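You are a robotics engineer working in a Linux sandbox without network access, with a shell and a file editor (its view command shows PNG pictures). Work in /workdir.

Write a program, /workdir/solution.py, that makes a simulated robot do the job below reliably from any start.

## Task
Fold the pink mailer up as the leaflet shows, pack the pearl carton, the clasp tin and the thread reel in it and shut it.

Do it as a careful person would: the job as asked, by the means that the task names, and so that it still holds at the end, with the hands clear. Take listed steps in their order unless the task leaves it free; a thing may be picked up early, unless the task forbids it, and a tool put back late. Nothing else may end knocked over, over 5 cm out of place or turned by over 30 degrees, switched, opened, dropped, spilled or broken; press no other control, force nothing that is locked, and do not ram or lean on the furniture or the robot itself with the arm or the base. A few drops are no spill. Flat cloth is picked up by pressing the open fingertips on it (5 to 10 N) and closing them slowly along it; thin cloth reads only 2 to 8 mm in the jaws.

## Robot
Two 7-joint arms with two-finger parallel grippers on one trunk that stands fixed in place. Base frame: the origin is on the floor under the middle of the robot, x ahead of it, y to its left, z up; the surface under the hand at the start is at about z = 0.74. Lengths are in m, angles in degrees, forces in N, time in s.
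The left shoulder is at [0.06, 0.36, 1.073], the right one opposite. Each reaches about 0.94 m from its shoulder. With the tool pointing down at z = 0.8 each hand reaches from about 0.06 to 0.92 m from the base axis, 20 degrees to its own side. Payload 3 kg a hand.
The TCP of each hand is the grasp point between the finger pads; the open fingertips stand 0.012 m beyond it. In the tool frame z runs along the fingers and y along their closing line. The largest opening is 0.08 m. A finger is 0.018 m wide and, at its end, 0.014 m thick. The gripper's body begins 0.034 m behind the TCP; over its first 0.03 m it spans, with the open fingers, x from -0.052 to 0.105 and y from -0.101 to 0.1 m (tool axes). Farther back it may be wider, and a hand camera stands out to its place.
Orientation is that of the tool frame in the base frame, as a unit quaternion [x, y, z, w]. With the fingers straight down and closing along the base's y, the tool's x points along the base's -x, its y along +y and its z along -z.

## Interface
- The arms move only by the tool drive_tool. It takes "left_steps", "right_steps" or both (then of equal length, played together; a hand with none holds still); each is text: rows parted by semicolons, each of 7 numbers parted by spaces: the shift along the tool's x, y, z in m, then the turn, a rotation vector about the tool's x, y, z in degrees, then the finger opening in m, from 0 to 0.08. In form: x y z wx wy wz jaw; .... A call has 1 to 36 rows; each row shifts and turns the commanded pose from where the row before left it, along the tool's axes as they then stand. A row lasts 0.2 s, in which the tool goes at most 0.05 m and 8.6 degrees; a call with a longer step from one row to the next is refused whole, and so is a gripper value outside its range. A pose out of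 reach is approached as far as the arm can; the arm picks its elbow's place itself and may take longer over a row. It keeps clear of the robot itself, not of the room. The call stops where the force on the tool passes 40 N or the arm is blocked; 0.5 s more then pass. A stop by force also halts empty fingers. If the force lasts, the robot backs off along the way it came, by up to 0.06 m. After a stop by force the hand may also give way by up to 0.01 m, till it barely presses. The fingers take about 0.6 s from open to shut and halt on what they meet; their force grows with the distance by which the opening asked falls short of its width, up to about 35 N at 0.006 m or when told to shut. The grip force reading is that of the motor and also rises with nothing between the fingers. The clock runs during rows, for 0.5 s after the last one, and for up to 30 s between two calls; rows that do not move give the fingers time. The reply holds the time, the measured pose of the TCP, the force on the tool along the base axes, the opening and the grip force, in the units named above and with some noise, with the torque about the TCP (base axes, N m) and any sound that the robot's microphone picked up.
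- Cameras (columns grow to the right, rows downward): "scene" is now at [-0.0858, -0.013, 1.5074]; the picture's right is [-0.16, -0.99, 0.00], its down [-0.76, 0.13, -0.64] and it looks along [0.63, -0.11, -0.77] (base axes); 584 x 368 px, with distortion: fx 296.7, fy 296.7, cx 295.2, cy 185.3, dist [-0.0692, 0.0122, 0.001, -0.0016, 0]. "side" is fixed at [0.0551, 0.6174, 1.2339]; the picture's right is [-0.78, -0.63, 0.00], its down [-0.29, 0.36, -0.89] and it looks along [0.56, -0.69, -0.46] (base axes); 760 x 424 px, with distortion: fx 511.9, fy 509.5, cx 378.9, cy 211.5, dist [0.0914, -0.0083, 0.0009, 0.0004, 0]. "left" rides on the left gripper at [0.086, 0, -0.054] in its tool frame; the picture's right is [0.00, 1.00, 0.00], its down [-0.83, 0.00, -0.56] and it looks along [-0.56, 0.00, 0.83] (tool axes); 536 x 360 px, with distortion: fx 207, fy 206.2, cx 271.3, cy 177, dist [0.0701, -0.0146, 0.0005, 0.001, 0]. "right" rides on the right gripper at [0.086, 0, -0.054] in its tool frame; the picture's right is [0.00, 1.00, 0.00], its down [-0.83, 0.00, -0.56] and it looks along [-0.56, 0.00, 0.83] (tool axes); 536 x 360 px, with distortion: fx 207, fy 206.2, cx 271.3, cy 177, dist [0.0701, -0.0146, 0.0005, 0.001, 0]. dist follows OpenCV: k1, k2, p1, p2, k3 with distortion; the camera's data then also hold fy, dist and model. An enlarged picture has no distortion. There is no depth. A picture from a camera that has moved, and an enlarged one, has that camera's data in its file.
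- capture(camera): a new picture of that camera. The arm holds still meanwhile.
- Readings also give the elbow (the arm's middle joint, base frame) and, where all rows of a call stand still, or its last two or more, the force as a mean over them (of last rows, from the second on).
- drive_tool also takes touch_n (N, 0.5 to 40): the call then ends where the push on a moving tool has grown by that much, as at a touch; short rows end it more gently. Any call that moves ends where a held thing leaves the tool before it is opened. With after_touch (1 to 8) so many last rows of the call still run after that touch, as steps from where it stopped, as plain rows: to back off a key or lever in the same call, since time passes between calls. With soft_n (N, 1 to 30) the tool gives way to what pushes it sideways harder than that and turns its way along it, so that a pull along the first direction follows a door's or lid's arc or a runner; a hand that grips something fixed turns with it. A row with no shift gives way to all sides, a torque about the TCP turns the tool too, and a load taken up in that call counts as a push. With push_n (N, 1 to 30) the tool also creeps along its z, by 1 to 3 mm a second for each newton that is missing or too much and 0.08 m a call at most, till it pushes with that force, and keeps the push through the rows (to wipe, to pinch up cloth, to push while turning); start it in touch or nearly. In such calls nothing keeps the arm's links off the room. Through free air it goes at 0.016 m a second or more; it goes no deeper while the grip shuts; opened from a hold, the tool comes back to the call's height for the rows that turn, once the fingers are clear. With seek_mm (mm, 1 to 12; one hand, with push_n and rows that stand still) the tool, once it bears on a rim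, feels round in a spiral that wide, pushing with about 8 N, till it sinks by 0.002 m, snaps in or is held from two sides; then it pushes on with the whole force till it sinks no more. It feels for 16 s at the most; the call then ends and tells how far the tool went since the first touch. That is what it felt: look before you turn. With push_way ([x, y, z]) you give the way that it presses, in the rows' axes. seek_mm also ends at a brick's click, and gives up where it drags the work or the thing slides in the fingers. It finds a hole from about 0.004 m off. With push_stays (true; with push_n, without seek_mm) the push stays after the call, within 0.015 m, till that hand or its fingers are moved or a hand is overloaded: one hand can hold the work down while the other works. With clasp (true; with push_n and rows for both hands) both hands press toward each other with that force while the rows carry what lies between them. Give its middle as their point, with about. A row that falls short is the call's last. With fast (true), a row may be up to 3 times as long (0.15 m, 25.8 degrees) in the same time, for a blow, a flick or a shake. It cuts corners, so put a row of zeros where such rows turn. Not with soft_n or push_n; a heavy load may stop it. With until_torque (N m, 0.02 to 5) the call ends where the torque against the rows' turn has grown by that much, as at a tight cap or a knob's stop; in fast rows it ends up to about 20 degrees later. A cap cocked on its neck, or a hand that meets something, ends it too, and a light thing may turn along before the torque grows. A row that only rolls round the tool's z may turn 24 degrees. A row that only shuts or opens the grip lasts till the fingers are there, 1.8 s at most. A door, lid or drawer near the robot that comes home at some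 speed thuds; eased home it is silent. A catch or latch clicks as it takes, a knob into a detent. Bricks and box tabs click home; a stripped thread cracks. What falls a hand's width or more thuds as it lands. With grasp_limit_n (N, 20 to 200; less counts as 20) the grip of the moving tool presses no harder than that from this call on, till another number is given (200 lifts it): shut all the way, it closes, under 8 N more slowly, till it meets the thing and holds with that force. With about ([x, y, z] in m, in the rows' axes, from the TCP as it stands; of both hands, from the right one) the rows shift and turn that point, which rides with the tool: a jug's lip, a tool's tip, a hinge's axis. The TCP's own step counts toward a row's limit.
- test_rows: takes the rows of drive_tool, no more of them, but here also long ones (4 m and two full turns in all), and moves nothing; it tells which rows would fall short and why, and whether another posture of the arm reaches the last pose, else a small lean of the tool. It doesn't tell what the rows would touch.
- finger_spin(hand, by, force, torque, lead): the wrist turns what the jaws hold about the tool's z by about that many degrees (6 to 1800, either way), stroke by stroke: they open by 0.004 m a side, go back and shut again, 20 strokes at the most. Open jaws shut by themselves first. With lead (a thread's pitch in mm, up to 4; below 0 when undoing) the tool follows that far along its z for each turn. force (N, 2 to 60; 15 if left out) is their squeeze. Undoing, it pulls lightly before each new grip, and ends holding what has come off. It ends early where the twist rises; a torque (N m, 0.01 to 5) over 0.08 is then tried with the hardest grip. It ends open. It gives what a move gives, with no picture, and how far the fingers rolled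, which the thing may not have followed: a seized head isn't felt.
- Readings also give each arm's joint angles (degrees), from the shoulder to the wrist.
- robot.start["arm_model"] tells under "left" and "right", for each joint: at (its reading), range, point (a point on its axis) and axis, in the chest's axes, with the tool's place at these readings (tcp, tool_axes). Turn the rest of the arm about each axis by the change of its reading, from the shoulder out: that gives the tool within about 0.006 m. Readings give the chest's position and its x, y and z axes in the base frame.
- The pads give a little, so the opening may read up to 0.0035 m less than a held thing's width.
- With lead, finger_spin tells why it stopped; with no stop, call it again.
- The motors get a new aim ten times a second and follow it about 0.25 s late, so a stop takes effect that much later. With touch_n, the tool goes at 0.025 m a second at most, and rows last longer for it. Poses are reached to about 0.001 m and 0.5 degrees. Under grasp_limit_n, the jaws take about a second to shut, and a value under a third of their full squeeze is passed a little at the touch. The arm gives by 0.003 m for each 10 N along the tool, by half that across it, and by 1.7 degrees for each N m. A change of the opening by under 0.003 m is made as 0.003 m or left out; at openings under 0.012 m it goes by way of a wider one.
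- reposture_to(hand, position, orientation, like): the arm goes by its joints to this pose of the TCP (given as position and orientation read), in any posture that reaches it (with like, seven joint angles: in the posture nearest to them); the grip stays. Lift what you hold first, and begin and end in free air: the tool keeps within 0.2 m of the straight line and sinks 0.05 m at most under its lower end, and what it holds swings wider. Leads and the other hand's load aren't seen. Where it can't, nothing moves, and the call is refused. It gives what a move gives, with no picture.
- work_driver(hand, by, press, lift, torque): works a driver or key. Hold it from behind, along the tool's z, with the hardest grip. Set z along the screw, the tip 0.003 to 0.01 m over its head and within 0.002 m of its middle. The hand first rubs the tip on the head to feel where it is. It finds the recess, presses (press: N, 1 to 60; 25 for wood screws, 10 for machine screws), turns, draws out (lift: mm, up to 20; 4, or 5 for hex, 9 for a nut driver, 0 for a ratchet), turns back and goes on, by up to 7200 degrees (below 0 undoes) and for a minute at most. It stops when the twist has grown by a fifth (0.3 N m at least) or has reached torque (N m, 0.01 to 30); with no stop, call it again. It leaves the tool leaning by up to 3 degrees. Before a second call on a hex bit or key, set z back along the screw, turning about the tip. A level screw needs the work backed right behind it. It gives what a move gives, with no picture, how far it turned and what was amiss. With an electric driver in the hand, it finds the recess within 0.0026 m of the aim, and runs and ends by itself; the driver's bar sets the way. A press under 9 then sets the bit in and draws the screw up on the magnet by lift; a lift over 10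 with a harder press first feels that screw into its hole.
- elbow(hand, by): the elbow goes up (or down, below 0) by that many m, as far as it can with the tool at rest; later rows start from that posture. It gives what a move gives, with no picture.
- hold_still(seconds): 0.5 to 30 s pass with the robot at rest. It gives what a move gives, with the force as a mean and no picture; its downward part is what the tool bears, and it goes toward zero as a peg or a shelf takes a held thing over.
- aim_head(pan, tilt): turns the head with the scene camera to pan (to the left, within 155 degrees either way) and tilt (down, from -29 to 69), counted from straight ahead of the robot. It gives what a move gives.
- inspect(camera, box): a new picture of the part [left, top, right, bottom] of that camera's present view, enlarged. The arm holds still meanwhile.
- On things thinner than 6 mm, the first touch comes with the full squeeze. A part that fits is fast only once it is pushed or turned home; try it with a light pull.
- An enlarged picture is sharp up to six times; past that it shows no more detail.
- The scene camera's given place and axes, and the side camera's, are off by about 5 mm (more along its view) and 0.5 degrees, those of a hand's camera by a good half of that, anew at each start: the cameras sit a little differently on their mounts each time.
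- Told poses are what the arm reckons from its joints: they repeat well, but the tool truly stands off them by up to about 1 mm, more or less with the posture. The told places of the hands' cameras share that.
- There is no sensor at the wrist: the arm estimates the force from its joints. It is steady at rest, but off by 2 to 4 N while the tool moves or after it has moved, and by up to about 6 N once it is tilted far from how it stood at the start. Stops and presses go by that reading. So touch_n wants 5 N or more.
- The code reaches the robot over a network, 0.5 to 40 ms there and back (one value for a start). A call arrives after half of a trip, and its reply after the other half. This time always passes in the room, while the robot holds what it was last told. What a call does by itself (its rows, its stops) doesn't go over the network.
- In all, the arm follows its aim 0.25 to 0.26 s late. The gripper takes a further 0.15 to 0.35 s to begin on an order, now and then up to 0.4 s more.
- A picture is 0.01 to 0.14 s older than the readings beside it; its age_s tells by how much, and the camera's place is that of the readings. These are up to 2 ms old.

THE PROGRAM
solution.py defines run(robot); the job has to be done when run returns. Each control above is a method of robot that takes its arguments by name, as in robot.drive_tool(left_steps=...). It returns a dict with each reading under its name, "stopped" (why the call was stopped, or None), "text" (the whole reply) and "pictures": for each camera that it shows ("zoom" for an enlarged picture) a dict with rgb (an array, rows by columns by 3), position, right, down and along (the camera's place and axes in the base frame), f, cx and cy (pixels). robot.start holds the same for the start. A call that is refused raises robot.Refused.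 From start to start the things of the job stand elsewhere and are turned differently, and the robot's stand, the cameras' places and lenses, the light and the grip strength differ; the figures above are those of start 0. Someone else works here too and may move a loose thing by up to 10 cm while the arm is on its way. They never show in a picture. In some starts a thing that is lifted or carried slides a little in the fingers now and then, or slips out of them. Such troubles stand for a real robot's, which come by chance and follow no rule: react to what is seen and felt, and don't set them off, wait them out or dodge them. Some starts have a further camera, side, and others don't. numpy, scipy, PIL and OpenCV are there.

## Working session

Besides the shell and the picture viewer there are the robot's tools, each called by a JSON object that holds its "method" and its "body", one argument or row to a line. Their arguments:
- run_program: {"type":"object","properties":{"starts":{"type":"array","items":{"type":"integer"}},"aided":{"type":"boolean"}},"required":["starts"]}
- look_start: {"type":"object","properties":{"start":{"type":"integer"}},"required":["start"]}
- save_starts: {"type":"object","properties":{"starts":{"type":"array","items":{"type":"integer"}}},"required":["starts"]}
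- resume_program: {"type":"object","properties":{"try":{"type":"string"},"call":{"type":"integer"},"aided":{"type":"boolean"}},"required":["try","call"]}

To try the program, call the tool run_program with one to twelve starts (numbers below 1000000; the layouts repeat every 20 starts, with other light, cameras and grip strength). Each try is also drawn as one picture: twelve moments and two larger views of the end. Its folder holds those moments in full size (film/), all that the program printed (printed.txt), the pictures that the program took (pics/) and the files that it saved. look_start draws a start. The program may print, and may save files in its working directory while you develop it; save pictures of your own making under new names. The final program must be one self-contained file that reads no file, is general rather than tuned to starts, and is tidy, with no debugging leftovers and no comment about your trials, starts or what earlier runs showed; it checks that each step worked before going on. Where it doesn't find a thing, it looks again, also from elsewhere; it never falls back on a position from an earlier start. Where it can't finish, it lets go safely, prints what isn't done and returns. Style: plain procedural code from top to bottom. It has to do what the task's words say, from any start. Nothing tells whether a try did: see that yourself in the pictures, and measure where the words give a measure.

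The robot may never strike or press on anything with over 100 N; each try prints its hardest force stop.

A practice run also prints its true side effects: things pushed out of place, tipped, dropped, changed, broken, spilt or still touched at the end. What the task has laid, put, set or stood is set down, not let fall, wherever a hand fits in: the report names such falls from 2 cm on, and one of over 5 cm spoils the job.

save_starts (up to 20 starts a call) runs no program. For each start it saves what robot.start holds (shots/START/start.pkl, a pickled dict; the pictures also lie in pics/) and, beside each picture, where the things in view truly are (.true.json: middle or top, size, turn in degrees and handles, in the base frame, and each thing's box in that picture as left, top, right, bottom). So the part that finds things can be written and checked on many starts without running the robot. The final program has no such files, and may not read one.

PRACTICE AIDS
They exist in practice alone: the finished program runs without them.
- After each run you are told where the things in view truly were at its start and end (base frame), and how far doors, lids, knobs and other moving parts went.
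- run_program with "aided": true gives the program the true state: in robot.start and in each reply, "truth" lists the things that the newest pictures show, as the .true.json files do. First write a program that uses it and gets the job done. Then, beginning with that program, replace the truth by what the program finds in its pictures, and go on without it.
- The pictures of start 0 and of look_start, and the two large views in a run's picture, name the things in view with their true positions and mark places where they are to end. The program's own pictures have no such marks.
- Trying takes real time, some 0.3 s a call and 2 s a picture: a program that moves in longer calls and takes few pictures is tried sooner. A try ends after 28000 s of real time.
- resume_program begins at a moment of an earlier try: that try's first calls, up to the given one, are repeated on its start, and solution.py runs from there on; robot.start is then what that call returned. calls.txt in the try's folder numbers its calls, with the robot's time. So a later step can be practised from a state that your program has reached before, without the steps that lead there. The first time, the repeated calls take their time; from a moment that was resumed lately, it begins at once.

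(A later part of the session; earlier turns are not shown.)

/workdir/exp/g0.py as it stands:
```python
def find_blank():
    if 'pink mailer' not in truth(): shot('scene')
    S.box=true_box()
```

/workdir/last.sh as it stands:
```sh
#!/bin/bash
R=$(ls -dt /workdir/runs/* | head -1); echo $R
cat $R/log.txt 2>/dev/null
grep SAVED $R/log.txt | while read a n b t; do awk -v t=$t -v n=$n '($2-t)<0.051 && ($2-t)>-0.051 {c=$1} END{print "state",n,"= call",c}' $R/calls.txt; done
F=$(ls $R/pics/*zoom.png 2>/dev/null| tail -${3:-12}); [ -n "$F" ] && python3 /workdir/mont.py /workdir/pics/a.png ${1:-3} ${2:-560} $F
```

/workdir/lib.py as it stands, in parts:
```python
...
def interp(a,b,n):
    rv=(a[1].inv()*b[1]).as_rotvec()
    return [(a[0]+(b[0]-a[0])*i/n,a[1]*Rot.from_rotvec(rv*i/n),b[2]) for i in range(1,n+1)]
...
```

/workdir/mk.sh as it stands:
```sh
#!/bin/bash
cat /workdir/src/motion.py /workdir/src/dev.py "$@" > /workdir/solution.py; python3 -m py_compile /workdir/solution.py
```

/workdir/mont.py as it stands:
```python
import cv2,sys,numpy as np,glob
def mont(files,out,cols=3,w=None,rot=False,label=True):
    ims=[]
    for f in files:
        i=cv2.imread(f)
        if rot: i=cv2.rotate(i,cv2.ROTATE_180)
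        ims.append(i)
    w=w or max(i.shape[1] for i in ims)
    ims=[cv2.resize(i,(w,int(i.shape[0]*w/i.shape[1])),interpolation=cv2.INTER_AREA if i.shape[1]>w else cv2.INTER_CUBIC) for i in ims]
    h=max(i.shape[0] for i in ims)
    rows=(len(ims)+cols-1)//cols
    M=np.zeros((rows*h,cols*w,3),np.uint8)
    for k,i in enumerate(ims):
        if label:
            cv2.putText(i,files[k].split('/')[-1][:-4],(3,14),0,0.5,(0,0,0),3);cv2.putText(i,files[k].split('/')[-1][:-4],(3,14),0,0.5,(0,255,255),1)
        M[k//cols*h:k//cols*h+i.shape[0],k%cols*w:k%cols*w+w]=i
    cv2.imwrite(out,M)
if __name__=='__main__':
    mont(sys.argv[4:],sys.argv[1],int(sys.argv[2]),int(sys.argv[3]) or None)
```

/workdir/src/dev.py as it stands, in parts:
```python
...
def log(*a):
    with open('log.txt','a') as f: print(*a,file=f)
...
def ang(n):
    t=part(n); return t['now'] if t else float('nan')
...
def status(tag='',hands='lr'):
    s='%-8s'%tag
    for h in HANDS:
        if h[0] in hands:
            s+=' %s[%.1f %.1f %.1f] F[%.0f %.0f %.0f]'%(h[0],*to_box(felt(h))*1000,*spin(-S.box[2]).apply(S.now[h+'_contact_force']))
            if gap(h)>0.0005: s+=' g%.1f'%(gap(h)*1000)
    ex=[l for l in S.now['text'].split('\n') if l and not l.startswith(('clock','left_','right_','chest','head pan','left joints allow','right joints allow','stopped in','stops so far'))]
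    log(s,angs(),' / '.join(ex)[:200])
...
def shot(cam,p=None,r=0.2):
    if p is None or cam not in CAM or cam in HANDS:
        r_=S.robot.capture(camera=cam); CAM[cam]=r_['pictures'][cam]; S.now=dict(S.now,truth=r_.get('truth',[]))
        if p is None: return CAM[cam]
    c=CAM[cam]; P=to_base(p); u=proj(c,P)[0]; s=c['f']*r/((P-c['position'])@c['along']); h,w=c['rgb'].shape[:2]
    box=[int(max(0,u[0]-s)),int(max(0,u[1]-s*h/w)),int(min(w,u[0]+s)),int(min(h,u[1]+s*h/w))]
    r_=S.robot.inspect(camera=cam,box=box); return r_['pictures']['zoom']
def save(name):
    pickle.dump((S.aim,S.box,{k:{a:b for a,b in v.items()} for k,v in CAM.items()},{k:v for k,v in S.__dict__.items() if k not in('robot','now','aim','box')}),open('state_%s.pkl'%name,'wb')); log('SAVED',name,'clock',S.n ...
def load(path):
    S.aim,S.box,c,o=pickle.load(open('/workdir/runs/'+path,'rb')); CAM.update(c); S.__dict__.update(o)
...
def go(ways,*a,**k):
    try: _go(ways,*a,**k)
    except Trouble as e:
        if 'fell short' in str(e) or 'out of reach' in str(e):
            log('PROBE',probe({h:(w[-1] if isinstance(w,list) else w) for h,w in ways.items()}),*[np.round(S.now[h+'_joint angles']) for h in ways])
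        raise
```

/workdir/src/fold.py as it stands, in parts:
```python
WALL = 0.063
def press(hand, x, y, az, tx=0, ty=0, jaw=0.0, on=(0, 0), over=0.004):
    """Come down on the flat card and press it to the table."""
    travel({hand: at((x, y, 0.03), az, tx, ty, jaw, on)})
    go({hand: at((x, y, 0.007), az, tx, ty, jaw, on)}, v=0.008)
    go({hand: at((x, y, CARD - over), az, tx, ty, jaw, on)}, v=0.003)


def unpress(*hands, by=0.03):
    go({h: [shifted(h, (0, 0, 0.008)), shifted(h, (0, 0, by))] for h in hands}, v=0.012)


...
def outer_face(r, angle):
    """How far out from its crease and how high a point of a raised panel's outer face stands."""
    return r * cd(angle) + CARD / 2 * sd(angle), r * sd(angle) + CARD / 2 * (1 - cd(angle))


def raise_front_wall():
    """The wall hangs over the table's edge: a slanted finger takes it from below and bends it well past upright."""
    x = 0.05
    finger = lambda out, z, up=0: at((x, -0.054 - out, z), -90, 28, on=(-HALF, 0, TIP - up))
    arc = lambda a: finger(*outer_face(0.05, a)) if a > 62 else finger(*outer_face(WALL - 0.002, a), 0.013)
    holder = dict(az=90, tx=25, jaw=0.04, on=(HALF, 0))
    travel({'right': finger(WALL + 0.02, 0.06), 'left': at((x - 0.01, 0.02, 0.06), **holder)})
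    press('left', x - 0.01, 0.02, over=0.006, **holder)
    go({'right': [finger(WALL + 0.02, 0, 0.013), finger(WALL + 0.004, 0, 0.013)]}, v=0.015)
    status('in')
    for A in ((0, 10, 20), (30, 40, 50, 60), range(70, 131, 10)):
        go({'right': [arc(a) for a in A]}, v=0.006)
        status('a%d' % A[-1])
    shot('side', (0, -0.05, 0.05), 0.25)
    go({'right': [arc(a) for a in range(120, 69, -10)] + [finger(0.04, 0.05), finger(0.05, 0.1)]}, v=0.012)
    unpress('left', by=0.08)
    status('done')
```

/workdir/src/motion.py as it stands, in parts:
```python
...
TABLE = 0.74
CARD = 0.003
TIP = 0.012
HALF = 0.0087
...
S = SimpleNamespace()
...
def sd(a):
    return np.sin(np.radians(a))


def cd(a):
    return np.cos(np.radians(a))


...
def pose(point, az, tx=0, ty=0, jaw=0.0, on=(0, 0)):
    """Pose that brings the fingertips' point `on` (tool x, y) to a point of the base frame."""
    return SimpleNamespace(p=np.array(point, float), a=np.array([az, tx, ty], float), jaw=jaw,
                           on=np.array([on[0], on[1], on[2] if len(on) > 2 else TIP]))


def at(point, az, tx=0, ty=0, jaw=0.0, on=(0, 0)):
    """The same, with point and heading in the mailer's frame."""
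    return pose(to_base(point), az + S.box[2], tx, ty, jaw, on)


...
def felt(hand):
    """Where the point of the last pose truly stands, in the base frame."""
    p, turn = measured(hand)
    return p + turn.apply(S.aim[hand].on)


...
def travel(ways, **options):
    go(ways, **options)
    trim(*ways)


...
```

{"method": "run_program", "body": {
  "starts": [0],
  "aided": true
}}

```text
start 0: the program ran to its end; ended at 6 s after 226 calls; force stops 0; side effects: none; picture: runs/042_start0/film.png
truly, at the start (base frame, m): pink mailer middle [0.509, 0.07, 0.741], turned -86.0 degrees; pearl carton middle [0.628, -0.228, 0.759], turned -80.0 degrees; pink mailer inside top [0.513, 0.07, 0.743], turned -86.0 degrees; clasp tin middle [0.549, -0.242, 0.758], turned -84.0 degrees; thread reel middle [0.469, -0.242, 0.758], turned -84.0 degrees; beige project board middle [0.549, -0.237, 0.745], turned -84.0 degrees; pink mailer right inner wall middle [0.522, -0.119, 0.741], turned to 0.0 degrees (shut 90.0, open 0.0); pink mailer back wall middle [0.595, 0.075, 0.741], turned to -0.0 degrees (shut 90.0, open 0.0); pink mailer left back ear middle [0.586, 0.184, 0.741], turned to 0.0 degrees (shut 90.0, open 0.0); pink mailer right wall top middle [0.52, -0.085, 0.741], turned to 0.0 degrees (shut 90.0, open 0.0); pink mailer left lid wing middle [0.672, 0.181, 0.741], turned to 0.0 degrees (shut 90.0, open 0.0); pink mailer left outer wall middle [0.501, 0.189, 0.741], turned to -0.0 degrees (shut 90.0, open 0.0); pink mailer lid middle [0.678, 0.081, 0.741], turned to -0.0 degrees (shut 90.0, open 0.0); teal t-shirt middle [0.706, -0.462, 0.776], its own corners (two of the hem, then the upper outer ends) [[0.71, -0.541, 0.745],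 [0.702, -0.469, 0.745], [0.804, -0.412, 0.745], [0.629, -0.516, 0.745]], the middle of its top edge [0.729, -0.378, 0.749], 20% lying open; pink mailer left wall top middle [0.499, 0.224, 0.741], turned to 0.0 degrees (shut 90.0, open 0.0); pink mailer right front ear middle [0.433, -0.045, 0.741], turned to -0.0 degrees (shut 90.0, open 0.0)
truly, at the end (base frame, m): pink mailer middle [0.509, 0.07, 0.741], turned -86.0 degrees; pearl carton middle [0.628, -0.228, 0.759], turned -80.0 degrees; pink mailer inside top [0.513, 0.07, 0.743], turned -86.0 degrees; clasp tin middle [0.549, -0.242, 0.758], turned -84.0 degrees; thread reel middle [0.469, -0.242, 0.758], turned -84.0 degrees; pink mailer right front ear middle [0.433, -0.045, 0.741], turned to -0.0 degrees (shut 90.0, open 0.0); pink mailer front wall middle [0.424, 0.064, 0.741], turned to 0.0 degrees (shut 90.0, open 0.0); pink mailer right outer wall middle [0.518, -0.05, 0.741], turned to -0.0 degrees (shut 90.0, open 0.0); pink mailer right wall top middle [0.52, -0.085, 0.741], turned to 0.0 degrees (shut 90.0, open 0.0); pink mailer left front ear middle [0.418, 0.172, 0.741], turned to -0.0 degrees (shut 90.0, open 0.0); pink mailer right inner wall middle [0.522, -0.119, 0.741], turned to 0.0 degrees (shut 90.0, open 0.0); pink mailer left outer wall middle [0.501, 0.189, 0.741], turned to -0.0 degrees (shut 90.0, open 0.0); pink mailer left inner wall middle [0.496, 0.258, 0.741], turned to 0.0 degrees (shut 90.0, open 0.0); pink mailer right back ear middle [0.601, -0.033, 0.741], turned to 0.0 degrees (shut 90.0, open 0.0); pink mailer back wall middle [0.595, 0.075, 0.741], turned to -0.0 degrees (shut 90.0, open 0.0); pink mailer left wall top middle [0.499, 0.224, 0.741], turned to 0.0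 degrees (shut 90.0, open 0.0)
truly, parts that move: pink mailer right inner wall turns from 90 (shut) to 0 (open) degrees: 0 at the start, 0 to 0 on the way, 0 at the end; pink mailer back wall turns from 90 (shut) to 0 (open) degrees: -0 at the start, -0 to -0 on the way, -0 at the end; pink mailer left back ear turns from 90 (shut) to 0 (open) degrees: 0 at the start, 0 to 0 on the way, 0 at the end; pink mailer right wall top turns from 90 (shut) to 0 (open) degrees: 0 at the start, 0 to 0 on the way, 0 at the end; pink mailer left lid wing turns from 90 (shut) to 0 (open) degrees: 0 at the start, 0 to 0 on the way, 0 at the end; pink mailer left outer wall turns from 90 (shut) to 0 (open) degrees: -0 at the start, -0 to -0 on the way, -0 at the end; pink mailer lid turns from 90 (shut) to 0 (open) degrees: -0 at the start, -0 to -0 on the way, -0 at the end; pink mailer left wall top turns from 90 (shut) to 0 (open) degrees: 0 at the start, 0 to 0 on the way, 0 at the end
```

```bash
cd /workdir && ./last.sh
```

```text
/workdir/runs/042_start0
[ 20.  10.  29. 144. -11.  28.  58.] [0.1659, -0.279, 1.3711]
az-180 t0  Y-0.05:0.185b Y0.00:0.185b Y0.05:0.185b Y0.10:0.185b Y0.15:0.185b Y0.20:0.185b Y0.30:0.275b
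az-180 t10  Y-0.05:0.185b Y0.00:0.185b Y0.05:0.185b Y0.10:0.185b Y0.15:0.185b Y0.20:0.185b Y0.30:0.290b
az-180 t20  Y-0.05:0.185b Y0.00:0.200b Y0.05:0.200b Y0.10:0.200b Y0.15:0.185b Y0.20:0.200b Y0.30:0.290b
az-180 t30  Y-0.05:0.305b Y0.00:0.305b Y0.05:0.305b Y0.10:0.305b Y0.15:0.305b Y0.20:0.320b Y0.30:0.305b
az-150 t0  Y-0.05:0.185b Y0.00:0.185b Y0.05:0.185b Y0.10:0.185b Y0.15:0.185b Y0.20:0.200b Y0.30:0.230b
az-150 t10  Y-0.05:0.200b Y0.00:0.185b Y0.05:0.185b Y0.10:0.200b Y0.15:0.185b Y0.20:0.200b Y0.30:0.245b
az-150 t20  Y-0.05:0.200b Y0.00:0.200b Y0.05:0.200b Y0.10:0.200b Y0.15:0.200b Y0.20:0.200b Y0.30:0.260b
az-150 t30  Y-0.05:0.305b Y0.00:0.305j Y0.05:0.305b Y0.10:0.305b Y0.15:0.305b Y0.20:0.305b Y0.30:0.305b
right short: row 1 (row 1: meets the robot's body; 0.006 m and 1.0d; no clear posture reaches the last pose from here; it does with the tool turned by [-13.0, 5.0, -5.0]d about the base axes)
every row is in reach
```

```bash
cd /workdir && python3 - <<'E'
s=open('src/fold.py').read()
i=s.index('def raise_front_wall')
s=s[:i]+'''def raise_front_wall():
    """The wall hangs over the table's edge: a slanted finger takes it from below and bends it well past upright."""
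    x = 0.05
    finger = lambda out, z, lean, up=0: at((x, -0.054 - out, z), -90, lean, on=(-HALF, 0, TIP - up))
    lean = lambda a: np.interp(a, (60, 110), (15, 22))
    arc = lambda a: finger(*outer_face(0.05, a), lean(a)) if a > 75 else finger(*outer_face(WALL - 0.002, a), lean(a), 0.013)
    holder = dict(az=90, tx=29, jaw=0.04, on=(HALF, 0))
    travel({'right': finger(WALL + 0.02, 0.06, 15), 'left': at((x - 0.01, 0.02, 0.06), **holder)})
    press('left', x - 0.01, 0.02, over=0.006, **holder)
    go({'right': [finger(WALL + 0.02, 0, 15, 0.013), finger(WALL + 0.004, 0, 15, 0.013)]}, v=0.015)
    status('in')
    for A in ((0, 10, 20), (30, 40, 50, 60), (70, 80, 90, 100), (110,), (120,), (130,)):
        go({'right': [arc(a) for a in A]}, v=0.006)
        status('a%d' % A[-1])
    shot('side', (0, -0.05, 0.05), 0.25)
    go({'right': [arc(a) for a in range(120, 79, -10)] + [finger(0.035, 0.05, 15), finger(0.045, 0.1, 15)]}, v=0.012)
    unpress('left', by=0.08)
    status('done')
'''
open('src/fold.py','w').write(s)
E
cat > exp/g1.py <<'E'
def job():
    load('041_start0/state_placed.pkl')
    raise_front_wall(); save('front')
E
./mk.sh src/place.py src/fold.py exp/g0.py exp/g1.py
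```

```text
(no output)
```

{"method": "resume_program", "body": {
  "try": "041_start0",
  "call": 10,
  "aided": true
}}

```text
start 0: the program ran to its end; ended at 29 s after 9 calls; force stops 1, the hardest at 40 N; side effects: mailer is still touched; mailer front is still touched; picture: runs/043_start0/film.png
truly, at the start (base frame, m): pink mailer middle [0.509, 0.07, 0.741], turned -86.0 degrees; pearl carton middle [0.628, -0.228, 0.759], turned -80.0 degrees; pink mailer inside top [0.513, 0.07, 0.743], turned -86.0 degrees; clasp tin middle [0.549, -0.242, 0.758], turned -84.0 degrees; thread reel middle [0.469, -0.242, 0.758], turned -84.0 degrees; beige project board middle [0.549, -0.237, 0.745], turned -84.0 degrees; pink mailer right inner wall middle [0.522, -0.119, 0.741], turned to 0.0 degrees (shut 90.0, open 0.0); pink mailer back wall middle [0.595, 0.075, 0.741], turned to -0.0 degrees (shut 90.0, open 0.0); pink mailer left back ear middle [0.586, 0.184, 0.741], turned to 0.0 degrees (shut 90.0, open 0.0); pink mailer right wall top middle [0.52, -0.085, 0.741], turned to 0.0 degrees (shut 90.0, open 0.0); pink mailer left lid wing middle [0.672, 0.181, 0.741], turned to 0.0 degrees (shut 90.0, open 0.0); pink mailer left outer wall middle [0.501, 0.189, 0.741], turned to -0.0 degrees (shut 90.0, open 0.0); pink mailer lid middle [0.678, 0.081, 0.741], turned to -0.0 degrees (shut 90.0, open 0.0); teal t-shirt middle [0.706, -0.462, 0.776], its own corners (two of the hem, then the upper outer ends) [[0.71, -0.541, 0.745], [0.702, -0.469, 0.745], [0.804, -0.412, 0.745], [0.629, -0.516, 0.745]], the middle of its top edge [0.729, -0.378, 0.749], 20% lying open; pink mailer left wall top middle [0.499, 0.224, 0.741],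 turned to 0.0 degrees (shut 90.0, open 0.0); pink mailer right front ear middle [0.433, -0.045, 0.741], turned to -0.0 degrees (shut 90.0, open 0.0)
truly, at the end (base frame, m): pink mailer middle [0.388, 0.16, 0.744], turned -89.0 degrees; pearl carton middle [0.628, -0.228, 0.759], turned -80.0 degrees; pink mailer inside top [0.392, 0.16, 0.745], turned -89.0 degrees; clasp tin middle [0.549, -0.242, 0.758], turned -84.0 degrees; thread reel middle [0.469, -0.242, 0.758], turned -84.0 degrees; pink mailer front wall middle [0.309, 0.158, 0.764], turned to 33.8 degrees (shut 90.0, open 0.0); pink mailer right front ear middle [0.312, 0.049, 0.764], turned to 0.0 degrees (shut 90.0, open 0.0); pink mailer back wall middle [0.474, 0.162, 0.742], turned to 2.4 degrees (shut 90.0, open 0.0); pink mailer right outer wall middle [0.391, 0.04, 0.744], turned to 0.4 degrees (shut 90.0, open 0.0); pink mailer right back ear middle [0.474, 0.053, 0.742], turned to 0.0 degrees (shut 90.0, open 0.0); pink mailer right wall top middle [0.391, 0.005, 0.744], turned to -0.0 degrees (shut 90.0, open 0.0); pink mailer right inner wall middle [0.392, -0.029, 0.745], turned to 0.0 degrees (shut 90.0, open 0.0); pink mailer lid middle [0.558, 0.163, 0.742], turned to 0.1 degrees (shut 90.0, open 0.0); pink mailer left outer wall middle [0.386, 0.28, 0.744], turned to 0.1 degrees (shut 90.0, open 0.0); pink mailer left front ear middle [0.308, 0.267, 0.764], turned to 0.0 degrees (shut 90.0, open 0.0); pink mailer left back ear middle [0.47, 0.27, 0.742], turned to 0.0 degrees (shut 90.0, open 0.0)
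truly, parts that move: pink mailer right inner wall turns from 90 (shut) to 0 (open) degrees: 0 at the start, 0 to 0 on the way, 0 at the end; pink mailer back wall turns from 90 (shut) to 0 (open) degrees: -0 at the start, -0 to 2.4 on the way, 2.4 at the end; pink mailer left back ear turns from 90 (shut) to 0 (open) degrees: 0 at the start, 0 to 0 on the way, 0 at the end; pink mailer right wall top turns from 90 (shut) to 0 (open) degrees: 0 at the start, 0 to 0 on the way, -0 at the end; pink mailer left lid wing turns from 90 (shut) to 0 (open) degrees: 0 at the start, 0 to 0 on the way, 0 at the end; pink mailer left outer wall turns from 90 (shut) to 0 (open) degrees: -0 at the start, -0 to 0.1 on the way, 0.1 at the end; pink mailer lid turns from 90 (shut) to 0 (open) degrees: -0 at the start, -0 to 0.1 on the way, 0.1 at the end; pink mailer left wall top turns from 90 (shut) to 0 (open) degrees: 0 at the start, 0 to 0 on the way, -0 at the end
```

```bash
cd /workdir && ./last.sh
```

```text
/workdir/runs/043_start0
in       l[39.6 20.0 2.8] F[-5 -5 24] g40.3 r[49.8 -121.6 -0.4] F[-1 -1 1] M(0 0 1 y0 t0) 
a20      l[39.9 22.1 2.7] F[-4 -2 16] g40.3 r[50.6 -113.4 19.0] F[-1 -3 -3] FW=16 M(1 2 2 y0 t0) 
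TROUBLE stopped in row 7 (left hand): the force on the tool passed its limit at 40 N (the readings are from after the stop); the commanded pose is now the measured one ['job:336', 'raise_front_wall:325', 'go:236']
abort    l[39.8 24.9 4.6] F[-2 2 6] g40.3 r[50.3 -99.8 43.3] F[-1 -3 1] BW=2 FW=34 M(0 6 4 y0 t2) 
```

```bash
cd /workdir && python3 - <<'E'
s=open('src/fold.py').read()
s=s.replace("tx=29","tx=26").replace("x - 0.01, 0.02, 0.06","x - 0.01, -0.01, 0.06").replace("x - 0.01, 0.02, over=0.006","x - 0.01, -0.01, over=0.004")
s=s.replace("(60, 110), (15, 22)","(30, 90), (18, 23)").replace("0.06, 15)","0.06, 18)").replace("0, 15, 0.013","0, 18, 0.013")
s=s.replace("(70, 80, 90, 100), (110,), (120,), (130,))","(70, 80, 90), (100,), (110,))").replace("range(120, 79, -10)","range(100, 69, -10)").replace("finger(0.035, 0.05, 15), finger(0.045, 0.1, 15)","finger(0.045, 0.045, 18), finger(0.05, 0.1, 18)")
open('src/fold.py','w').write(s)
E
./mk.sh src/place.py src/fold.py exp/g0.py exp/g1.py
```

```text
(no output)
```

{"method": "resume_program", "body": {
  "try": "041_start0",
  "call": 10,
  "aided": true
}}

```text
start 0: the program ran to its end; ended at 38 s after 13 calls; force stops 0; side effects: none; picture: runs/044_start0/film.png
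truly, at the start (base frame, m): pink mailer middle [0.509, 0.07, 0.741], turned -86.0 degrees; pearl carton middle [0.628, -0.228, 0.759], turned -80.0 degrees; pink mailer inside top [0.513, 0.07, 0.743], turned -86.0 degrees; clasp tin middle [0.549, -0.242, 0.758], turned -84.0 degrees; thread reel middle [0.469, -0.242, 0.758], turned -84.0 degrees; beige project board middle [0.549, -0.237, 0.745], turned -84.0 degrees; pink mailer right inner wall middle [0.522, -0.119, 0.741], turned to 0.0 degrees (shut 90.0, open 0.0); pink mailer back wall middle [0.595, 0.075, 0.741], turned to -0.0 degrees (shut 90.0, open 0.0); pink mailer left back ear middle [0.586, 0.184, 0.741], turned to 0.0 degrees (shut 90.0, open 0.0); pink mailer right wall top middle [0.52, -0.085, 0.741], turned to 0.0 degrees (shut 90.0, open 0.0); pink mailer left lid wing middle [0.672, 0.181, 0.741], turned to 0.0 degrees (shut 90.0, open 0.0); pink mailer left outer wall middle [0.501, 0.189, 0.741], turned to -0.0 degrees (shut 90.0, open 0.0); pink mailer lid middle [0.678, 0.081, 0.741], turned to -0.0 degrees (shut 90.0, open 0.0); teal t-shirt middle [0.706, -0.462, 0.776], its own corners (two of the hem, then the upper outer ends) [[0.71, -0.541, 0.745], [0.702, -0.469, 0.745], [0.804, -0.412, 0.745], [0.629, -0.516, 0.745]], the middle of its top edge [0.729, -0.378, 0.749], 20% lying open; pink mailer left wall top middle [0.499, 0.224, 0.741], turned to 0.0 degrees (shut 90.0, open 0.0); pink mailer right front ear middle [0.433, -0.045, 0.741], turned to -0.0 degrees (shut 90.0, open 0.0)
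truly, at the end (base frame, m): pink mailer middle [0.384, 0.16, 0.742], turned -89.0 degrees; pearl carton middle [0.628, -0.228, 0.759], turned -80.0 degrees; pink mailer inside top [0.388, 0.16, 0.743], turned -89.0 degrees; clasp tin middle [0.549, -0.242, 0.758], turned -84.0 degrees; thread reel middle [0.469, -0.242, 0.758], turned -84.0 degrees; pink mailer front wall middle [0.31, 0.159, 0.766], turned to 51.4 degrees (shut 90.0, open 0.0); pink mailer right front ear middle [0.312, 0.05, 0.765], turned to 0.0 degrees (shut 90.0, open 0.0); pink mailer right outer wall middle [0.385, 0.04, 0.742], turned to 0.0 degrees (shut 90.0, open 0.0); pink mailer back wall middle [0.469, 0.161, 0.741], turned to 0.0 degrees (shut 90.0, open 0.0); pink mailer right wall top middle [0.385, 0.005, 0.742], turned to -0.0 degrees (shut 90.0, open 0.0); pink mailer right back ear middle [0.469, 0.052, 0.742], turned to 0.0 degrees (shut 90.0, open 0.0); pink mailer left front ear middle [0.31, 0.268, 0.765], turned to 0.0 degrees (shut 90.0, open 0.0); pink mailer right inner wall middle [0.386, -0.029, 0.742], turned to 0.0 degrees (shut 90.0, open 0.0); pink mailer left outer wall middle [0.382, 0.28, 0.742], turned to 0.0 degrees (shut 90.0, open 0.0); pink mailer left back ear middle [0.467, 0.27, 0.742], turned to 0.0 degrees (shut 90.0, open 0.0); pink mailer lid middle [0.553, 0.162, 0.741], turned to -0.0 degrees (shut 90.0, open 0.0)
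truly, parts that move: pink mailer right inner wall turns from 90 (shut) to 0 (open) degrees: 0 at the start, 0 to 0 on the way, 0 at the end; pink mailer back wall turns from 90 (shut) to 0 (open) degrees: -0 at the start, -0 to -0 on the way, 0 at the end; pink mailer left back ear turns from 90 (shut) to 0 (open) degrees: 0 at the start, 0 to 0 on the way, 0 at the end; pink mailer right wall top turns from 90 (shut) to 0 (open) degrees: 0 at the start, 0 to 0 on the way, -0 at the end; pink mailer left lid wing turns from 90 (shut) to 0 (open) degrees: 0 at the start, 0 to 0 on the way, 0 at the end; pink mailer left outer wall turns from 90 (shut) to 0 (open) degrees: -0 at the start, -0 to -0 on the way, 0 at the end; pink mailer lid turns from 90 (shut) to 0 (open) degrees: -0 at the start, -0 to -0 on the way, -0 at the end; pink mailer left wall top turns from 90 (shut) to 0 (open) degrees: 0 at the start, 0 to 0 on the way, -0 at the end
```

```bash
cd /workdir && ./last.sh
```

```text
/workdir/runs/044_start0
in       l[40.4 -8.9 2.9] F[-7 -6 14] g40.1 r[50.6 -121.3 -0.8] F[-1 -1 1] M(0 0 1 y0 t0) 
a20      l[40.5 -6.9 3.1] F[-3 2 13] g40.1 r[50.2 -113.3 18.9] F[-1 -4 -3] FW=17 M(0 2 1 y0 t0) 
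a60      l[40.4 -6.6 3.0] F[-3 2 12] g40.3 r[49.5 -86.7 52.8] F[-1 -4 1] FW=58 M(0 2 1 y0 t0) 
a90      l[40.4 -6.6 3.0] F[-4 2 13] g40.3 r[50.0 -56.8 50.4] F[-1 -5 0] FW=86 M(0 2 1 y0 t0) 
a100     l[40.4 -6.6 3.0] F[-3 2 12] g40.3 r[49.9 -48.6 50.0] F[-2 -6 0] FW=96 M(0 2 1 y0 t0) 
a110     l[40.4 -6.6 3.0] F[-3 2 12] g40.3 r[49.7 -40.9 48.6] F[-2 -5 2] FW=106 M(0 2 1 y0 t0) 
done     l[40.1 -9.9 78.7] F[-4 -2 -1] g40.3 r[49.9 -105.1 98.9] F[-1 -1 0] FW=51 M(0 2 2 y0 t0) 
SAVED front clock 38.0
state front = call 23
```

```bash
cd /workdir && cat >> src/fold.py <<'E'


SIDE = {'left': -1, 'right': 1}


def park(*hands):
    travel({h: pose((0.42, -0.42 * SIDE[h], 0.98), -180 + 60 * SIDE[h], jaw=S.aim[h].jaw) for h in hands}, v=0.045, w=8)


def on_front(hand, angle=90, r=0.044, jaw=0.0, by=(0, 0, 0)):
    """The fingers astride the front wall, which stands at this angle."""
    s = SIDE[hand]
    return at(np.add((0.04 * s, -0.054 - r * cd(angle), CARD / 2 + r * sd(angle)), by), 90 - 90 * s, 0, s * (90 - angle), jaw)
E
cat > exp/g1.py <<'E'
def job():
    load('044_start0/state_front.pkl')
    park('left'); find_blank()
    h='right'
    travel({h:on_front(h,75,0.1,0.07,(0,-0.005,0))})
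    go({h:on_front(h,75,0.034,0.07,(0,-0.005,0))},v=0.015); status('open','r')
    go({h:on_front(h,75,0.034,0.0,(0,0,0))},rest=5); status('shut','r')
    go({h:on_front(h,105,0.034)},w=3); status('105','r')
    go({h:on_front(h,75,0.034)},w=3); status('75','r')
    go({h:on_front(h,75,0.034,0.02)},rest=3); status('open','r')
    go({h:on_front(h,75,0.044,0.02)}); go({h:on_front(h,75,0.044,0.0)},rest=4); status('shut','r'); save('pinch')
    for k,t in enumerate((0,0,0,25)):
        go({h:on_front(h,110)},w=3); status('110','r')
        go({h:on_front(h,129)},w=3); status('129','r')
        if k==0: shot('side',(0,-0.05,0.05),0.2)
        if t: S.now=dict(S.robot.hold_still(seconds=t),truth=S.now['truth']); shot('scene'); status('held','r')
        go({h:on_front(h,75)},w=4)
        go({h:on_front(h,75,jaw=0.03)},rest=4); status('rest','r')
        go({h:on_front(h,75)},rest=4)
E
./mk.sh src/place.py src/fold.py exp/g0.py exp/g1.py
```

```text
(no output)
```

{"method": "resume_program", "body": {
  "try": "044_start0",
  "call": 23,
  "aided": true
}}

```text
start 0: the program ran to its end; ended at 88 s after 24 calls; force stops 0; side effects: mailer front is still touched; picture: runs/045_start0/film.png
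truly, at the start (base frame, m): pink mailer middle [0.509, 0.07, 0.741], turned -86.0 degrees; pearl carton middle [0.628, -0.228, 0.759], turned -80.0 degrees; pink mailer inside top [0.513, 0.07, 0.743], turned -86.0 degrees; clasp tin middle [0.549, -0.242, 0.758], turned -84.0 degrees; thread reel middle [0.469, -0.242, 0.758], turned -84.0 degrees; beige project board middle [0.549, -0.237, 0.745], turned -84.0 degrees; pink mailer right inner wall middle [0.522, -0.119, 0.741], turned to 0.0 degrees (shut 90.0, open 0.0); pink mailer back wall middle [0.595, 0.075, 0.741], turned to -0.0 degrees (shut 90.0, open 0.0); pink mailer left back ear middle [0.586, 0.184, 0.741], turned to 0.0 degrees (shut 90.0, open 0.0); pink mailer right wall top middle [0.52, -0.085, 0.741], turned to 0.0 degrees (shut 90.0, open 0.0); pink mailer left lid wing middle [0.672, 0.181, 0.741], turned to 0.0 degrees (shut 90.0, open 0.0); pink mailer left outer wall middle [0.501, 0.189, 0.741], turned to -0.0 degrees (shut 90.0, open 0.0); pink mailer lid middle [0.678, 0.081, 0.741], turned to -0.0 degrees (shut 90.0, open 0.0); teal t-shirt middle [0.706, -0.462, 0.776], its own corners (two of the hem, then the upper outer ends) [[0.71, -0.541, 0.745], [0.702, -0.469, 0.745], [0.804, -0.412, 0.745], [0.629, -0.516, 0.745]], the middle of its top edge [0.729, -0.378, 0.749], 20% lying open; pink mailer left wall top middle [0.499, 0.224, 0.741], turned to 0.0 degrees (shut 90.0, open 0.0); pink mailer right front ear middle [0.433, -0.045, 0.741], turned to -0.0 degrees (shut 90.0, open 0.0)
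truly, at the end (base frame, m): pink mailer middle [0.386, 0.161, 0.742], turned -89.0 degrees; pearl carton middle [0.628, -0.228, 0.759], turned -80.0 degrees; pink mailer inside top [0.39, 0.161, 0.743], turned -89.0 degrees; thread reel middle [0.469, -0.242, 0.758], turned -84.0 degrees; pink mailer front wall middle [0.342, 0.16, 0.771], turned to 107.9 degrees (shut 90.0, open 0.0); pink mailer right front ear middle [0.344, 0.051, 0.77], turned to 0.0 degrees (shut 90.0, open 0.0); pink mailer right outer wall middle [0.389, 0.041, 0.742], turned to 0.0 degrees (shut 90.0, open 0.0); pink mailer right wall top middle [0.389, 0.006, 0.742], turned to -0.0 degrees (shut 90.0, open 0.0); pink mailer back wall middle [0.472, 0.162, 0.742], turned to -0.0 degrees (shut 90.0, open 0.0); pink mailer right back ear middle [0.472, 0.053, 0.742], turned to 0.1 degrees (shut 90.0, open 0.0); pink mailer left front ear middle [0.34, 0.268, 0.77], turned to 0.0 degrees (shut 90.0, open 0.0); pink mailer right inner wall middle [0.39, -0.029, 0.742], turned to 0.0 degrees (shut 90.0, open 0.0); pink mailer left outer wall middle [0.384, 0.281, 0.742], turned to 0.0 degrees (shut 90.0, open 0.0); pink mailer left back ear middle [0.469, 0.271, 0.742], turned to 0.0 degrees (shut 90.0, open 0.0); pink mailer left wall top middle [0.384, 0.315, 0.742], turned to -0.0 degrees (shut 90.0, open 0.0); pink mailer lid middle [0.556, 0.164, 0.742], turned to 0.1 degrees (shut 90.0, open 0.0)
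truly, parts that move: pink mailer right inner wall turns from 90 (shut) to 0 (open) degrees: 0 at the start, 0 to 0 on the way, 0 at the end; pink mailer back wall turns from 90 (shut) to 0 (open) degrees: -0 at the start, -0 to 0.2 on the way, -0 at the end; pink mailer left back ear turns from 90 (shut) to 0 (open) degrees: 0 at the start, 0 to 0 on the way, 0 at the end; pink mailer right wall top turns from 90 (shut) to 0 (open) degrees: 0 at the start, 0 to 0 on the way, -0 at the end; pink mailer left lid wing turns from 90 (shut) to 0 (open) degrees: 0 at the start, 0 to 0 on the way, 0 at the end; pink mailer left outer wall turns from 90 (shut) to 0 (open) degrees: -0 at the start, -0 to -0 on the way, 0 at the end; pink mailer lid turns from 90 (shut) to 0 (open) degrees: -0 at the start, -0 to 0.1 on the way, 0.1 at the end; pink mailer left wall top turns from 90 (shut) to 0 (open) degrees: 0 at the start, 0 to 0 on the way, -0 at the end
```

```bash
cd /workdir && ./last.sh
```

```text
/workdir/runs/045_start0
open     r[40.0 -68.7 33.8] F[-0 -1 1] g69.9 FW=51 M(0 0 2 y0 t0) 
shut     r[38.4 -61.6 40.0] F[-1 3 15] g3.0 FW=72 M(-1 6 1 y0 t0) 
105      r[37.7 -42.8 40.8] F[1 3 13] g2.9 FW=104 M(-2 2 1 y0 t0) 
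75       r[37.9 -63.4 40.4] F[1 -3 15] g2.9 FW=74 M(-1 2 2 y0 t0) 
open     r[37.9 -63.4 40.4] F[-0 -1 -0] g19.9 FW=59 M(-2 9 2 y0 t0) 
shut     r[39.4 -64.3 47.6] F[-0 0 9] g3.4 FW=65 M(0 12 1 y0 t0) 
SAVED pinch clock 59.3
110      r[38.0 -36.3 49.7] F[-1 2 14] g2.7 FW=108 M(-1 2 2 y0 t0) 
129      r[39.0 -24.5 40.5] F[1 2 9] g2.5 FW=129 M(-0 -3 1 y0 t0) 
rest     r[39.5 -67.2 50.8] F[0 -1 0] g29.5 FW=66 M(0 0 2 y0 t0) 
110      r[38.4 -34.5 52.8] F[2 6 21] g2.5 FW=106 M(0 5 2 y0 t0) 
129      r[39.3 -25.0 41.1] F[-2 3 11] g2.3 FW=131 M(1 -7 1 y0 t0) 
rest     r[38.4 -69.0 53.2] F[-0 -1 1] g30.2 FW=70 M(-0 -3 2 y0 t0) 
PROBE every row is in reach [ 68.  33. -13. 113.  31.  50. -58.]
TROUBLE the right hand fell short ['job:359', 'go:236']
abort    l[-259.1 40.6 240.4] F[-4 -2 -0] g40.3 r[37.7 -35.1 53.2] F[1 6 22] g2.3 FW=108 M(-1 2 2 y0 t0) 
state pinch = call 32
```

```bash
cd /workdir && cat >> src/fold.py <<'E'


def take_front(hand, angle, r):
    """Pinch the front wall, which leans out at this angle, and set it upright; tells how high up it is held."""
    lean = max(angle, 72)
    low = r * sd(angle) / sd(lean)
    ahead = (0, low * cd(lean) - r * cd(angle), 0)
    travel({hand: on_front(hand, lean, 0.09, 0.05, ahead)})
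    go({hand: on_front(hand, lean, low, 0.05, ahead)}, v=0.015)
    go({hand: [on_front(hand, lean, low, 0.016, ahead), on_front(hand, lean, r, 0.012)]}, v=0.003)
    go({hand: on_front(hand, lean, r)}, rest=4)
    status('shut', hand[0])
    go({hand: on_front(hand, 90, r)}, w=4, rest=2)
    status('up', hand[0])
    return felt(hand)[2] - TABLE - CARD / 2 + (felt(hand)[2] - S.aim[hand].p[2]) * 0.3 - 0.002
E
cat > exp/g1.py <<'E'
def job():
    load('044_start0/state_front.pkl')
    park('left'); find_blank()
    h='right'; a=52
    for k,t in enumerate((0,0,0,25,0)):
        r=take_front(h,a,0.042); log(r)
        go({h:on_front(h,129,r)},w=3); status('129','r')
        if k==0: shot('side',(0,-0.05,0.05),0.2)
        if t: S.robot.hold_still(seconds=t); shot('scene'); status('held','r')
        go({h:on_front(h,70,r)},w=4)
        go({h:on_front(h,70,r,jaw=0.04)},rest=4); go({h:on_front(h,70,0.08,jaw=0.04)}); status('rest','r')
        a=70
        if k==0: save('over')
E
./mk.sh src/place.py src/fold.py exp/g0.py exp/g1.py
```

```text
(no output)
```

{"method": "resume_program", "body": {
  "try": "044_start0",
  "call": 23,
  "aided": true
}}

```text
start 0: the program ran to its end; ended at 159 s after 49 calls; force stops 0; side effects: none; picture: runs/046_start0/film.png
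truly, at the start (base frame, m): pink mailer middle [0.509, 0.07, 0.741], turned -86.0 degrees; pearl carton middle [0.628, -0.228, 0.759], turned -80.0 degrees; pink mailer inside top [0.513, 0.07, 0.743], turned -86.0 degrees; clasp tin middle [0.549, -0.242, 0.758], turned -84.0 degrees; thread reel middle [0.469, -0.242, 0.758], turned -84.0 degrees; beige project board middle [0.549, -0.237, 0.745], turned -84.0 degrees; pink mailer right inner wall middle [0.522, -0.119, 0.741], turned to 0.0 degrees (shut 90.0, open 0.0); pink mailer back wall middle [0.595, 0.075, 0.741], turned to -0.0 degrees (shut 90.0, open 0.0); pink mailer left back ear middle [0.586, 0.184, 0.741], turned to 0.0 degrees (shut 90.0, open 0.0); pink mailer right wall top middle [0.52, -0.085, 0.741], turned to 0.0 degrees (shut 90.0, open 0.0); pink mailer left lid wing middle [0.672, 0.181, 0.741], turned to 0.0 degrees (shut 90.0, open 0.0); pink mailer left outer wall middle [0.501, 0.189, 0.741], turned to -0.0 degrees (shut 90.0, open 0.0); pink mailer lid middle [0.678, 0.081, 0.741], turned to -0.0 degrees (shut 90.0, open 0.0); teal t-shirt middle [0.706, -0.462, 0.776], its own corners (two of the hem, then the upper outer ends) [[0.71, -0.541, 0.745], [0.702, -0.469, 0.745], [0.804, -0.412, 0.745], [0.629, -0.516, 0.745]], the middle of its top edge [0.729, -0.378, 0.749], 20% lying open; pink mailer left wall top middle [0.499, 0.224, 0.741], turned to 0.0 degrees (shut 90.0, open 0.0); pink mailer right front ear middle [0.433, -0.045, 0.741], turned to -0.0 degrees (shut 90.0, open 0.0)
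truly, at the end (base frame, m): pink mailer middle [0.385, 0.157, 0.742], turned -89.0 degrees; pink mailer inside top [0.389, 0.157, 0.743], turned -89.0 degrees; clasp tin middle [0.549, -0.242, 0.758], turned -84.0 degrees; thread reel middle [0.469, -0.242, 0.758], turned -84.0 degrees; pink mailer front wall middle [0.321, 0.156, 0.771], turned to 70.1 degrees (shut 90.0, open 0.0); pink mailer right front ear middle [0.323, 0.047, 0.77], turned to 0.0 degrees (shut 90.0, open 0.0); pink mailer right outer wall middle [0.387, 0.037, 0.742], turned to 0.0 degrees (shut 90.0, open 0.0); pink mailer left front ear middle [0.319, 0.264, 0.77], turned to 0.0 degrees (shut 90.0, open 0.0); pink mailer right wall top middle [0.388, 0.002, 0.742], turned to -0.0 degrees (shut 90.0, open 0.0); pink mailer right inner wall middle [0.388, -0.032, 0.742], turned to 0.0 degrees (shut 90.0, open 0.0); pink mailer back wall middle [0.471, 0.158, 0.742], turned to -0.0 degrees (shut 90.0, open 0.0); pink mailer left outer wall middle [0.383, 0.277, 0.742], turned to 0.0 degrees (shut 90.0, open 0.0); pink mailer right back ear middle [0.471, 0.05, 0.742], turned to 0.0 degrees (shut 90.0, open 0.0); pink mailer left wall top middle [0.382, 0.312, 0.742], turned to -0.0 degrees (shut 90.0, open 0.0); pink mailer left back ear middle [0.467, 0.267, 0.742], turned to 0.0 degrees (shut 90.0, open 0.0); pink mailer left inner wall middle [0.382, 0.346, 0.742], turned to 0.0 degrees (shut 90.0, open 0.0)
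truly, parts that move: pink mailer right inner wall turns from 90 (shut) to 0 (open) degrees: 0 at the start, 0 to 0 on the way, 0 at the end; pink mailer back wall turns from 90 (shut) to 0 (open) degrees: -0 at the start, -0 to 0.3 on the way, -0 at the end; pink mailer left back ear turns from 90 (shut) to 0 (open) degrees: 0 at the start, 0 to 0 on the way, 0 at the end; pink mailer right wall top turns from 90 (shut) to 0 (open) degrees: 0 at the start, 0 to 0 on the way, -0 at the end; pink mailer left lid wing turns from 90 (shut) to 0 (open) degrees: 0 at the start, 0 to 0 on the way, 0 at the end; pink mailer left outer wall turns from 90 (shut) to 0 (open) degrees: -0 at the start, -0 to 0.1 on the way, 0 at the end; pink mailer lid turns from 90 (shut) to 0 (open) degrees: -0 at the start, -0 to -0 on the way, 0 at the end; pink mailer left wall top turns from 90 (shut) to 0 (open) degrees: 0 at the start, 0 to 0 on the way, -0 at the end
```

```bash
cd /workdir && ./last.sh
```

```text
/workdir/runs/046_start0
shut     r[39.6 -66.2 45.3] F[-1 1 10] g3.6 FW=61 M(0 13 2 y0 t0) 
up       r[39.4 -51.2 50.5] F[4 2 16] g3.6 FW=79 M(0 13 2 y0 t0) 
0.049101809951130546
129      r[40.2 -22.6 41.5] F[0 -0 4] g2.5 FW=127 M(1 1 2 y0 t0) 
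rest     r[40.7 -81.3 76.3] F[0 -2 -0] g39.5 FW=64 M(1 1 2 y0 t0) 
SAVED over clock 63.4
shut     r[39.9 -66.5 43.7] F[-1 0 6] g2.9 FW=72 M(1 2 2 y0 t0) 
up       r[40.0 -53.5 45.8] F[-2 -1 6] g2.9 FW=90 M(1 1 2 y0 t0) 
0.042990249305570105
129      r[39.6 -26.8 35.7] F[0 -0 3] g2.9 FW=129 M(1 -1 1 y0 t0) 
rest     r[39.9 -81.1 76.7] F[-0 -1 1] g39.7 FW=68 M(2 1 2 y0 t0) 
shut     r[39.8 -66.4 41.4] F[-1 1 2] g2.9 FW=72 M(2 1 2 y0 t0) 
up       r[40.2 -53.9 43.5] F[-0 -0 2] g2.9 FW=90 M(2 -0 2 y0 t0) 
0.040000062412607375
129      r[39.9 -28.2 33.9] F[0 0 3] g2.9 FW=129 M(2 -1 1 y0 t0) 
rest     r[40.4 -80.7 76.3] F[-0 -1 1] g39.7 FW=70 M(3 1 2 y0 t0) 
shut     r[39.9 -66.9 41.7] F[-2 -1 4] g2.9 FW=72 M(3 1 1 y0 t0) 
up       r[40.4 -54.4 43.6] F[-0 -1 2] g2.9 FW=90 M(3 -0 2 y0 t0) 
0.04013006241260736
129      r[39.5 -29.0 34.1] F[-1 -1 3] g2.9 FW=129 M(3 -2 2 y0 t0) 
held     r[39.5 -29.0 34.1] F[-1 -1 3] g2.9 FW=129 M(3 -2 1 y0 t0) 
rest     r[40.6 -80.9 76.2] F[-2 -1 0] g39.7 FW=70 M(3 1 2 y0 t0) 
shut     r[40.2 -66.9 42.2] F[-2 -0 2] g2.9 FW=72 M(3 1 2 y0 t0) 
up       r[39.7 -54.6 44.5] F[0 -2 4] g2.9 FW=90 M(2 -1 2 y0 t0) 
0.04130015603105012
129      r[39.5 -28.5 34.7] F[-1 -0 2] g2.9 FW=129 M(2 -2 1 y0 t0) 
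rest     r[39.9 -81.5 76.3] F[-1 -1 -1] g39.7 FW=70 M(3 1 2 y0 t0) 
state over = call 34
```

```bash
cd /workdir && cat > exp/g1.py <<'E'
def job():
    load('046_start0/state_over.pkl')
    find_blank()
    h='right'; a=66
    for k,(t,n,top) in enumerate(((25,1,129),(0,6,129),(0,1,135),(0,1,140))):
        r=take_front(h,a,0.046); log(r)
        for i in range(n):
            go({h:[on_front(h,100,r),on_front(h,top,r)]},w=5)
        status('top','r')
        if t: S.robot.hold_still(seconds=t)
        go({h:on_front(h,88,r)},w=4)
        go({h:on_front(h,88,r,jaw=0.06)},rest=4); go({h:on_front(h,88,0.08,jaw=0.06)}); status('rest','r')
        a=ang('front wall'); find_blank()
E
./mk.sh src/place.py src/fold.py exp/g0.py exp/g1.py
```

```text
(no output)
```

{"method": "resume_program", "body": {
  "try": "046_start0",
  "call": 34,
  "aided": true
}}

```text
start 0: the program ran to its end; ended at 162 s after 41 calls; force stops 1, the hardest at 56 N; side effects: mailer front is still touched; picture: runs/047_start0/film.png
truly, at the start (base frame, m): pink mailer middle [0.509, 0.07, 0.741], turned -86.0 degrees; pearl carton middle [0.628, -0.228, 0.759], turned -80.0 degrees; pink mailer inside top [0.513, 0.07, 0.743], turned -86.0 degrees; clasp tin middle [0.549, -0.242, 0.758], turned -84.0 degrees; thread reel middle [0.469, -0.242, 0.758], turned -84.0 degrees; beige project board middle [0.549, -0.237, 0.745], turned -84.0 degrees; pink mailer right inner wall middle [0.522, -0.119, 0.741], turned to 0.0 degrees (shut 90.0, open 0.0); pink mailer back wall middle [0.595, 0.075, 0.741], turned to -0.0 degrees (shut 90.0, open 0.0); pink mailer left back ear middle [0.586, 0.184, 0.741], turned to 0.0 degrees (shut 90.0, open 0.0); pink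 mailer right wall top middle [0.52, -0.085, 0.741], turned to 0.0 degrees (shut 90.0, open 0.0); pink mailer left lid wing middle [0.672, 0.181, 0.741], turned to 0.0 degrees (shut 90.0, open 0.0); pink mailer left outer wall middle [0.501, 0.189, 0.741], turned to -0.0 degrees (shut 90.0, open 0.0); pink mailer lid middle [0.678, 0.081, 0.741], turned to -0.0 degrees (shut 90.0, open 0.0); teal t-shirt middle [0.706, -0.462, 0.776], its own corners (two of the hem, then the upper outer ends) [[0.71, -0.541, 0.745], [0.702, -0.469, 0.745], [0.804, -0.412, 0.745], [0.629, -0.516, 0.745]], the middle of its top edge [0.729, -0.378, 0.749], 20% lying open; pink mailer left wall top middle [0.499, 0.224, 0.741], turned to 0.0 degrees (shut 90.0, open 0.0); pink mailer right front ear middle [0.433, -0.045, 0.741], turned to -0.0 degrees (shut 90.0, open 0.0)
truly, at the end (base frame, m): pink mailer middle [0.384, 0.158, 0.742], turned -89.0 degrees; pink mailer inside top [0.388, 0.158, 0.743], turned -89.0 degrees; clasp tin middle [0.549, -0.242, 0.758], turned -84.0 degrees; thread reel middle [0.469, -0.242, 0.758], turned -84.0 degrees; pink mailer front wall middle [0.352, 0.158, 0.764], turned to 134.1 degrees (shut 90.0, open 0.0); pink mailer right front ear middle [0.354, 0.049, 0.763], turned to -0.2 degrees (shut 90.0, open 0.0); pink mailer right outer wall middle [0.387, 0.038, 0.742], turned to 0.1 degrees (shut 90.0, open 0.0); pink mailer back wall middle [0.47, 0.161, 0.741], turned to -0.0 degrees (shut 90.0, open 0.0); pink mailer right wall top middle [0.388, 0.004, 0.742], turned to -0.0 degrees (shut 90.0, open 0.0); pink mailer right back ear middle [0.471, 0.052, 0.742], turned to 0.1 degrees (shut 90.0, open 0.0); pink mailer left front ear middle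 [0.348, 0.266, 0.763], turned to -0.1 degrees (shut 90.0, open 0.0); pink mailer right inner wall middle [0.389, -0.031, 0.742], turned to 0.0 degrees (shut 90.0, open 0.0); pink mailer left outer wall middle [0.381, 0.278, 0.742], turned to 0.0 degrees (shut 90.0, open 0.0); pink mailer left back ear middle [0.466, 0.269, 0.742], turned to 0.0 degrees (shut 90.0, open 0.0); pink mailer lid middle [0.554, 0.163, 0.742], turned to 0.0 degrees (shut 90.0, open 0.0); pink mailer right lid wing middle [0.556, 0.063, 0.742], turned to 0.1 degrees (shut 90.0, open 0.0)
truly, parts that move: pink mailer right inner wall turns from 90 (shut) to 0 (open) degrees: 0 at the start, 0 to 0 on the way, 0 at the end; pink mailer back wall turns from 90 (shut) to 0 (open) degrees: -0 at the start, -0 to 0.3 on the way, -0 at the end; pink mailer left back ear turns from 90 (shut) to 0 (open) degrees: 0 at the start, 0 to 0 on the way, 0 at the end; pink mailer right wall top turns from 90 (shut) to 0 (open) degrees: 0 at the start, 0 to 0 on the way, -0 at the end; pink mailer left lid wing turns from 90 (shut) to 0 (open) degrees: 0 at the start, 0 to 0 on the way, 0 at the end; pink mailer left outer wall turns from 90 (shut) to 0 (open) degrees: -0 at the start, -0 to -0 on the way, 0 at the end; pink mailer lid turns from 90 (shut) to 0 (open) degrees: -0 at the start, -0 to -0 on the way, 0 at the end; pink mailer left wall top turns from 90 (shut) to 0 (open) degrees: 0 at the start, 0 to 0 on the way, 0 at the end
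```

```bash
cd /workdir && ./last.sh | grep -v '^shut\|^up'
```

```text
/workdir/runs/047_start0
0.04660056171908439
top      r[39.9 -24.7 38.6] F[0 -0 3] g2.7 FW=129 M(-0 -1 1 y0 t0) 
rest     r[39.8 -56.9 80.7] F[-0 -0 0] g59.5 FW=76 M(0 0 2 y0 t0) 
0.04400015603105012
top      r[39.6 -25.9 37.3] F[-0 -1 6] g2.7 FW=130 M(-0 -2 1 y1 t0) 
rest     r[39.3 -57.4 81.2] F[-0 -0 0] g59.9 FW=76 M(1 -0 2 y0 t0) 
0.044650156031050194
top      r[40.0 -22.2 34.8] F[-2 -0 3] g2.7 FW=134 M(-0 -1 2 y0 t0) 
rest     r[39.9 -56.5 82.0] F[-1 -0 -0] g60.4 FW=78 M(0 0 2 y0 t0) 
0.044520062414230586
TROUBLE stopped in row 10 (right hand): the force on the tool passed its limit at 56 N (the readings are from after the stop); the commanded pose is now the measured one ['job:369', 'go:236']
abort    l[-261.3 40.3 240.4] F[-3 1 0] g40.3 r[40.0 -22.1 34.5] F[-0 -1 2] g2.7 FW=134 M(-0 -1 2 y0 t0) 
```

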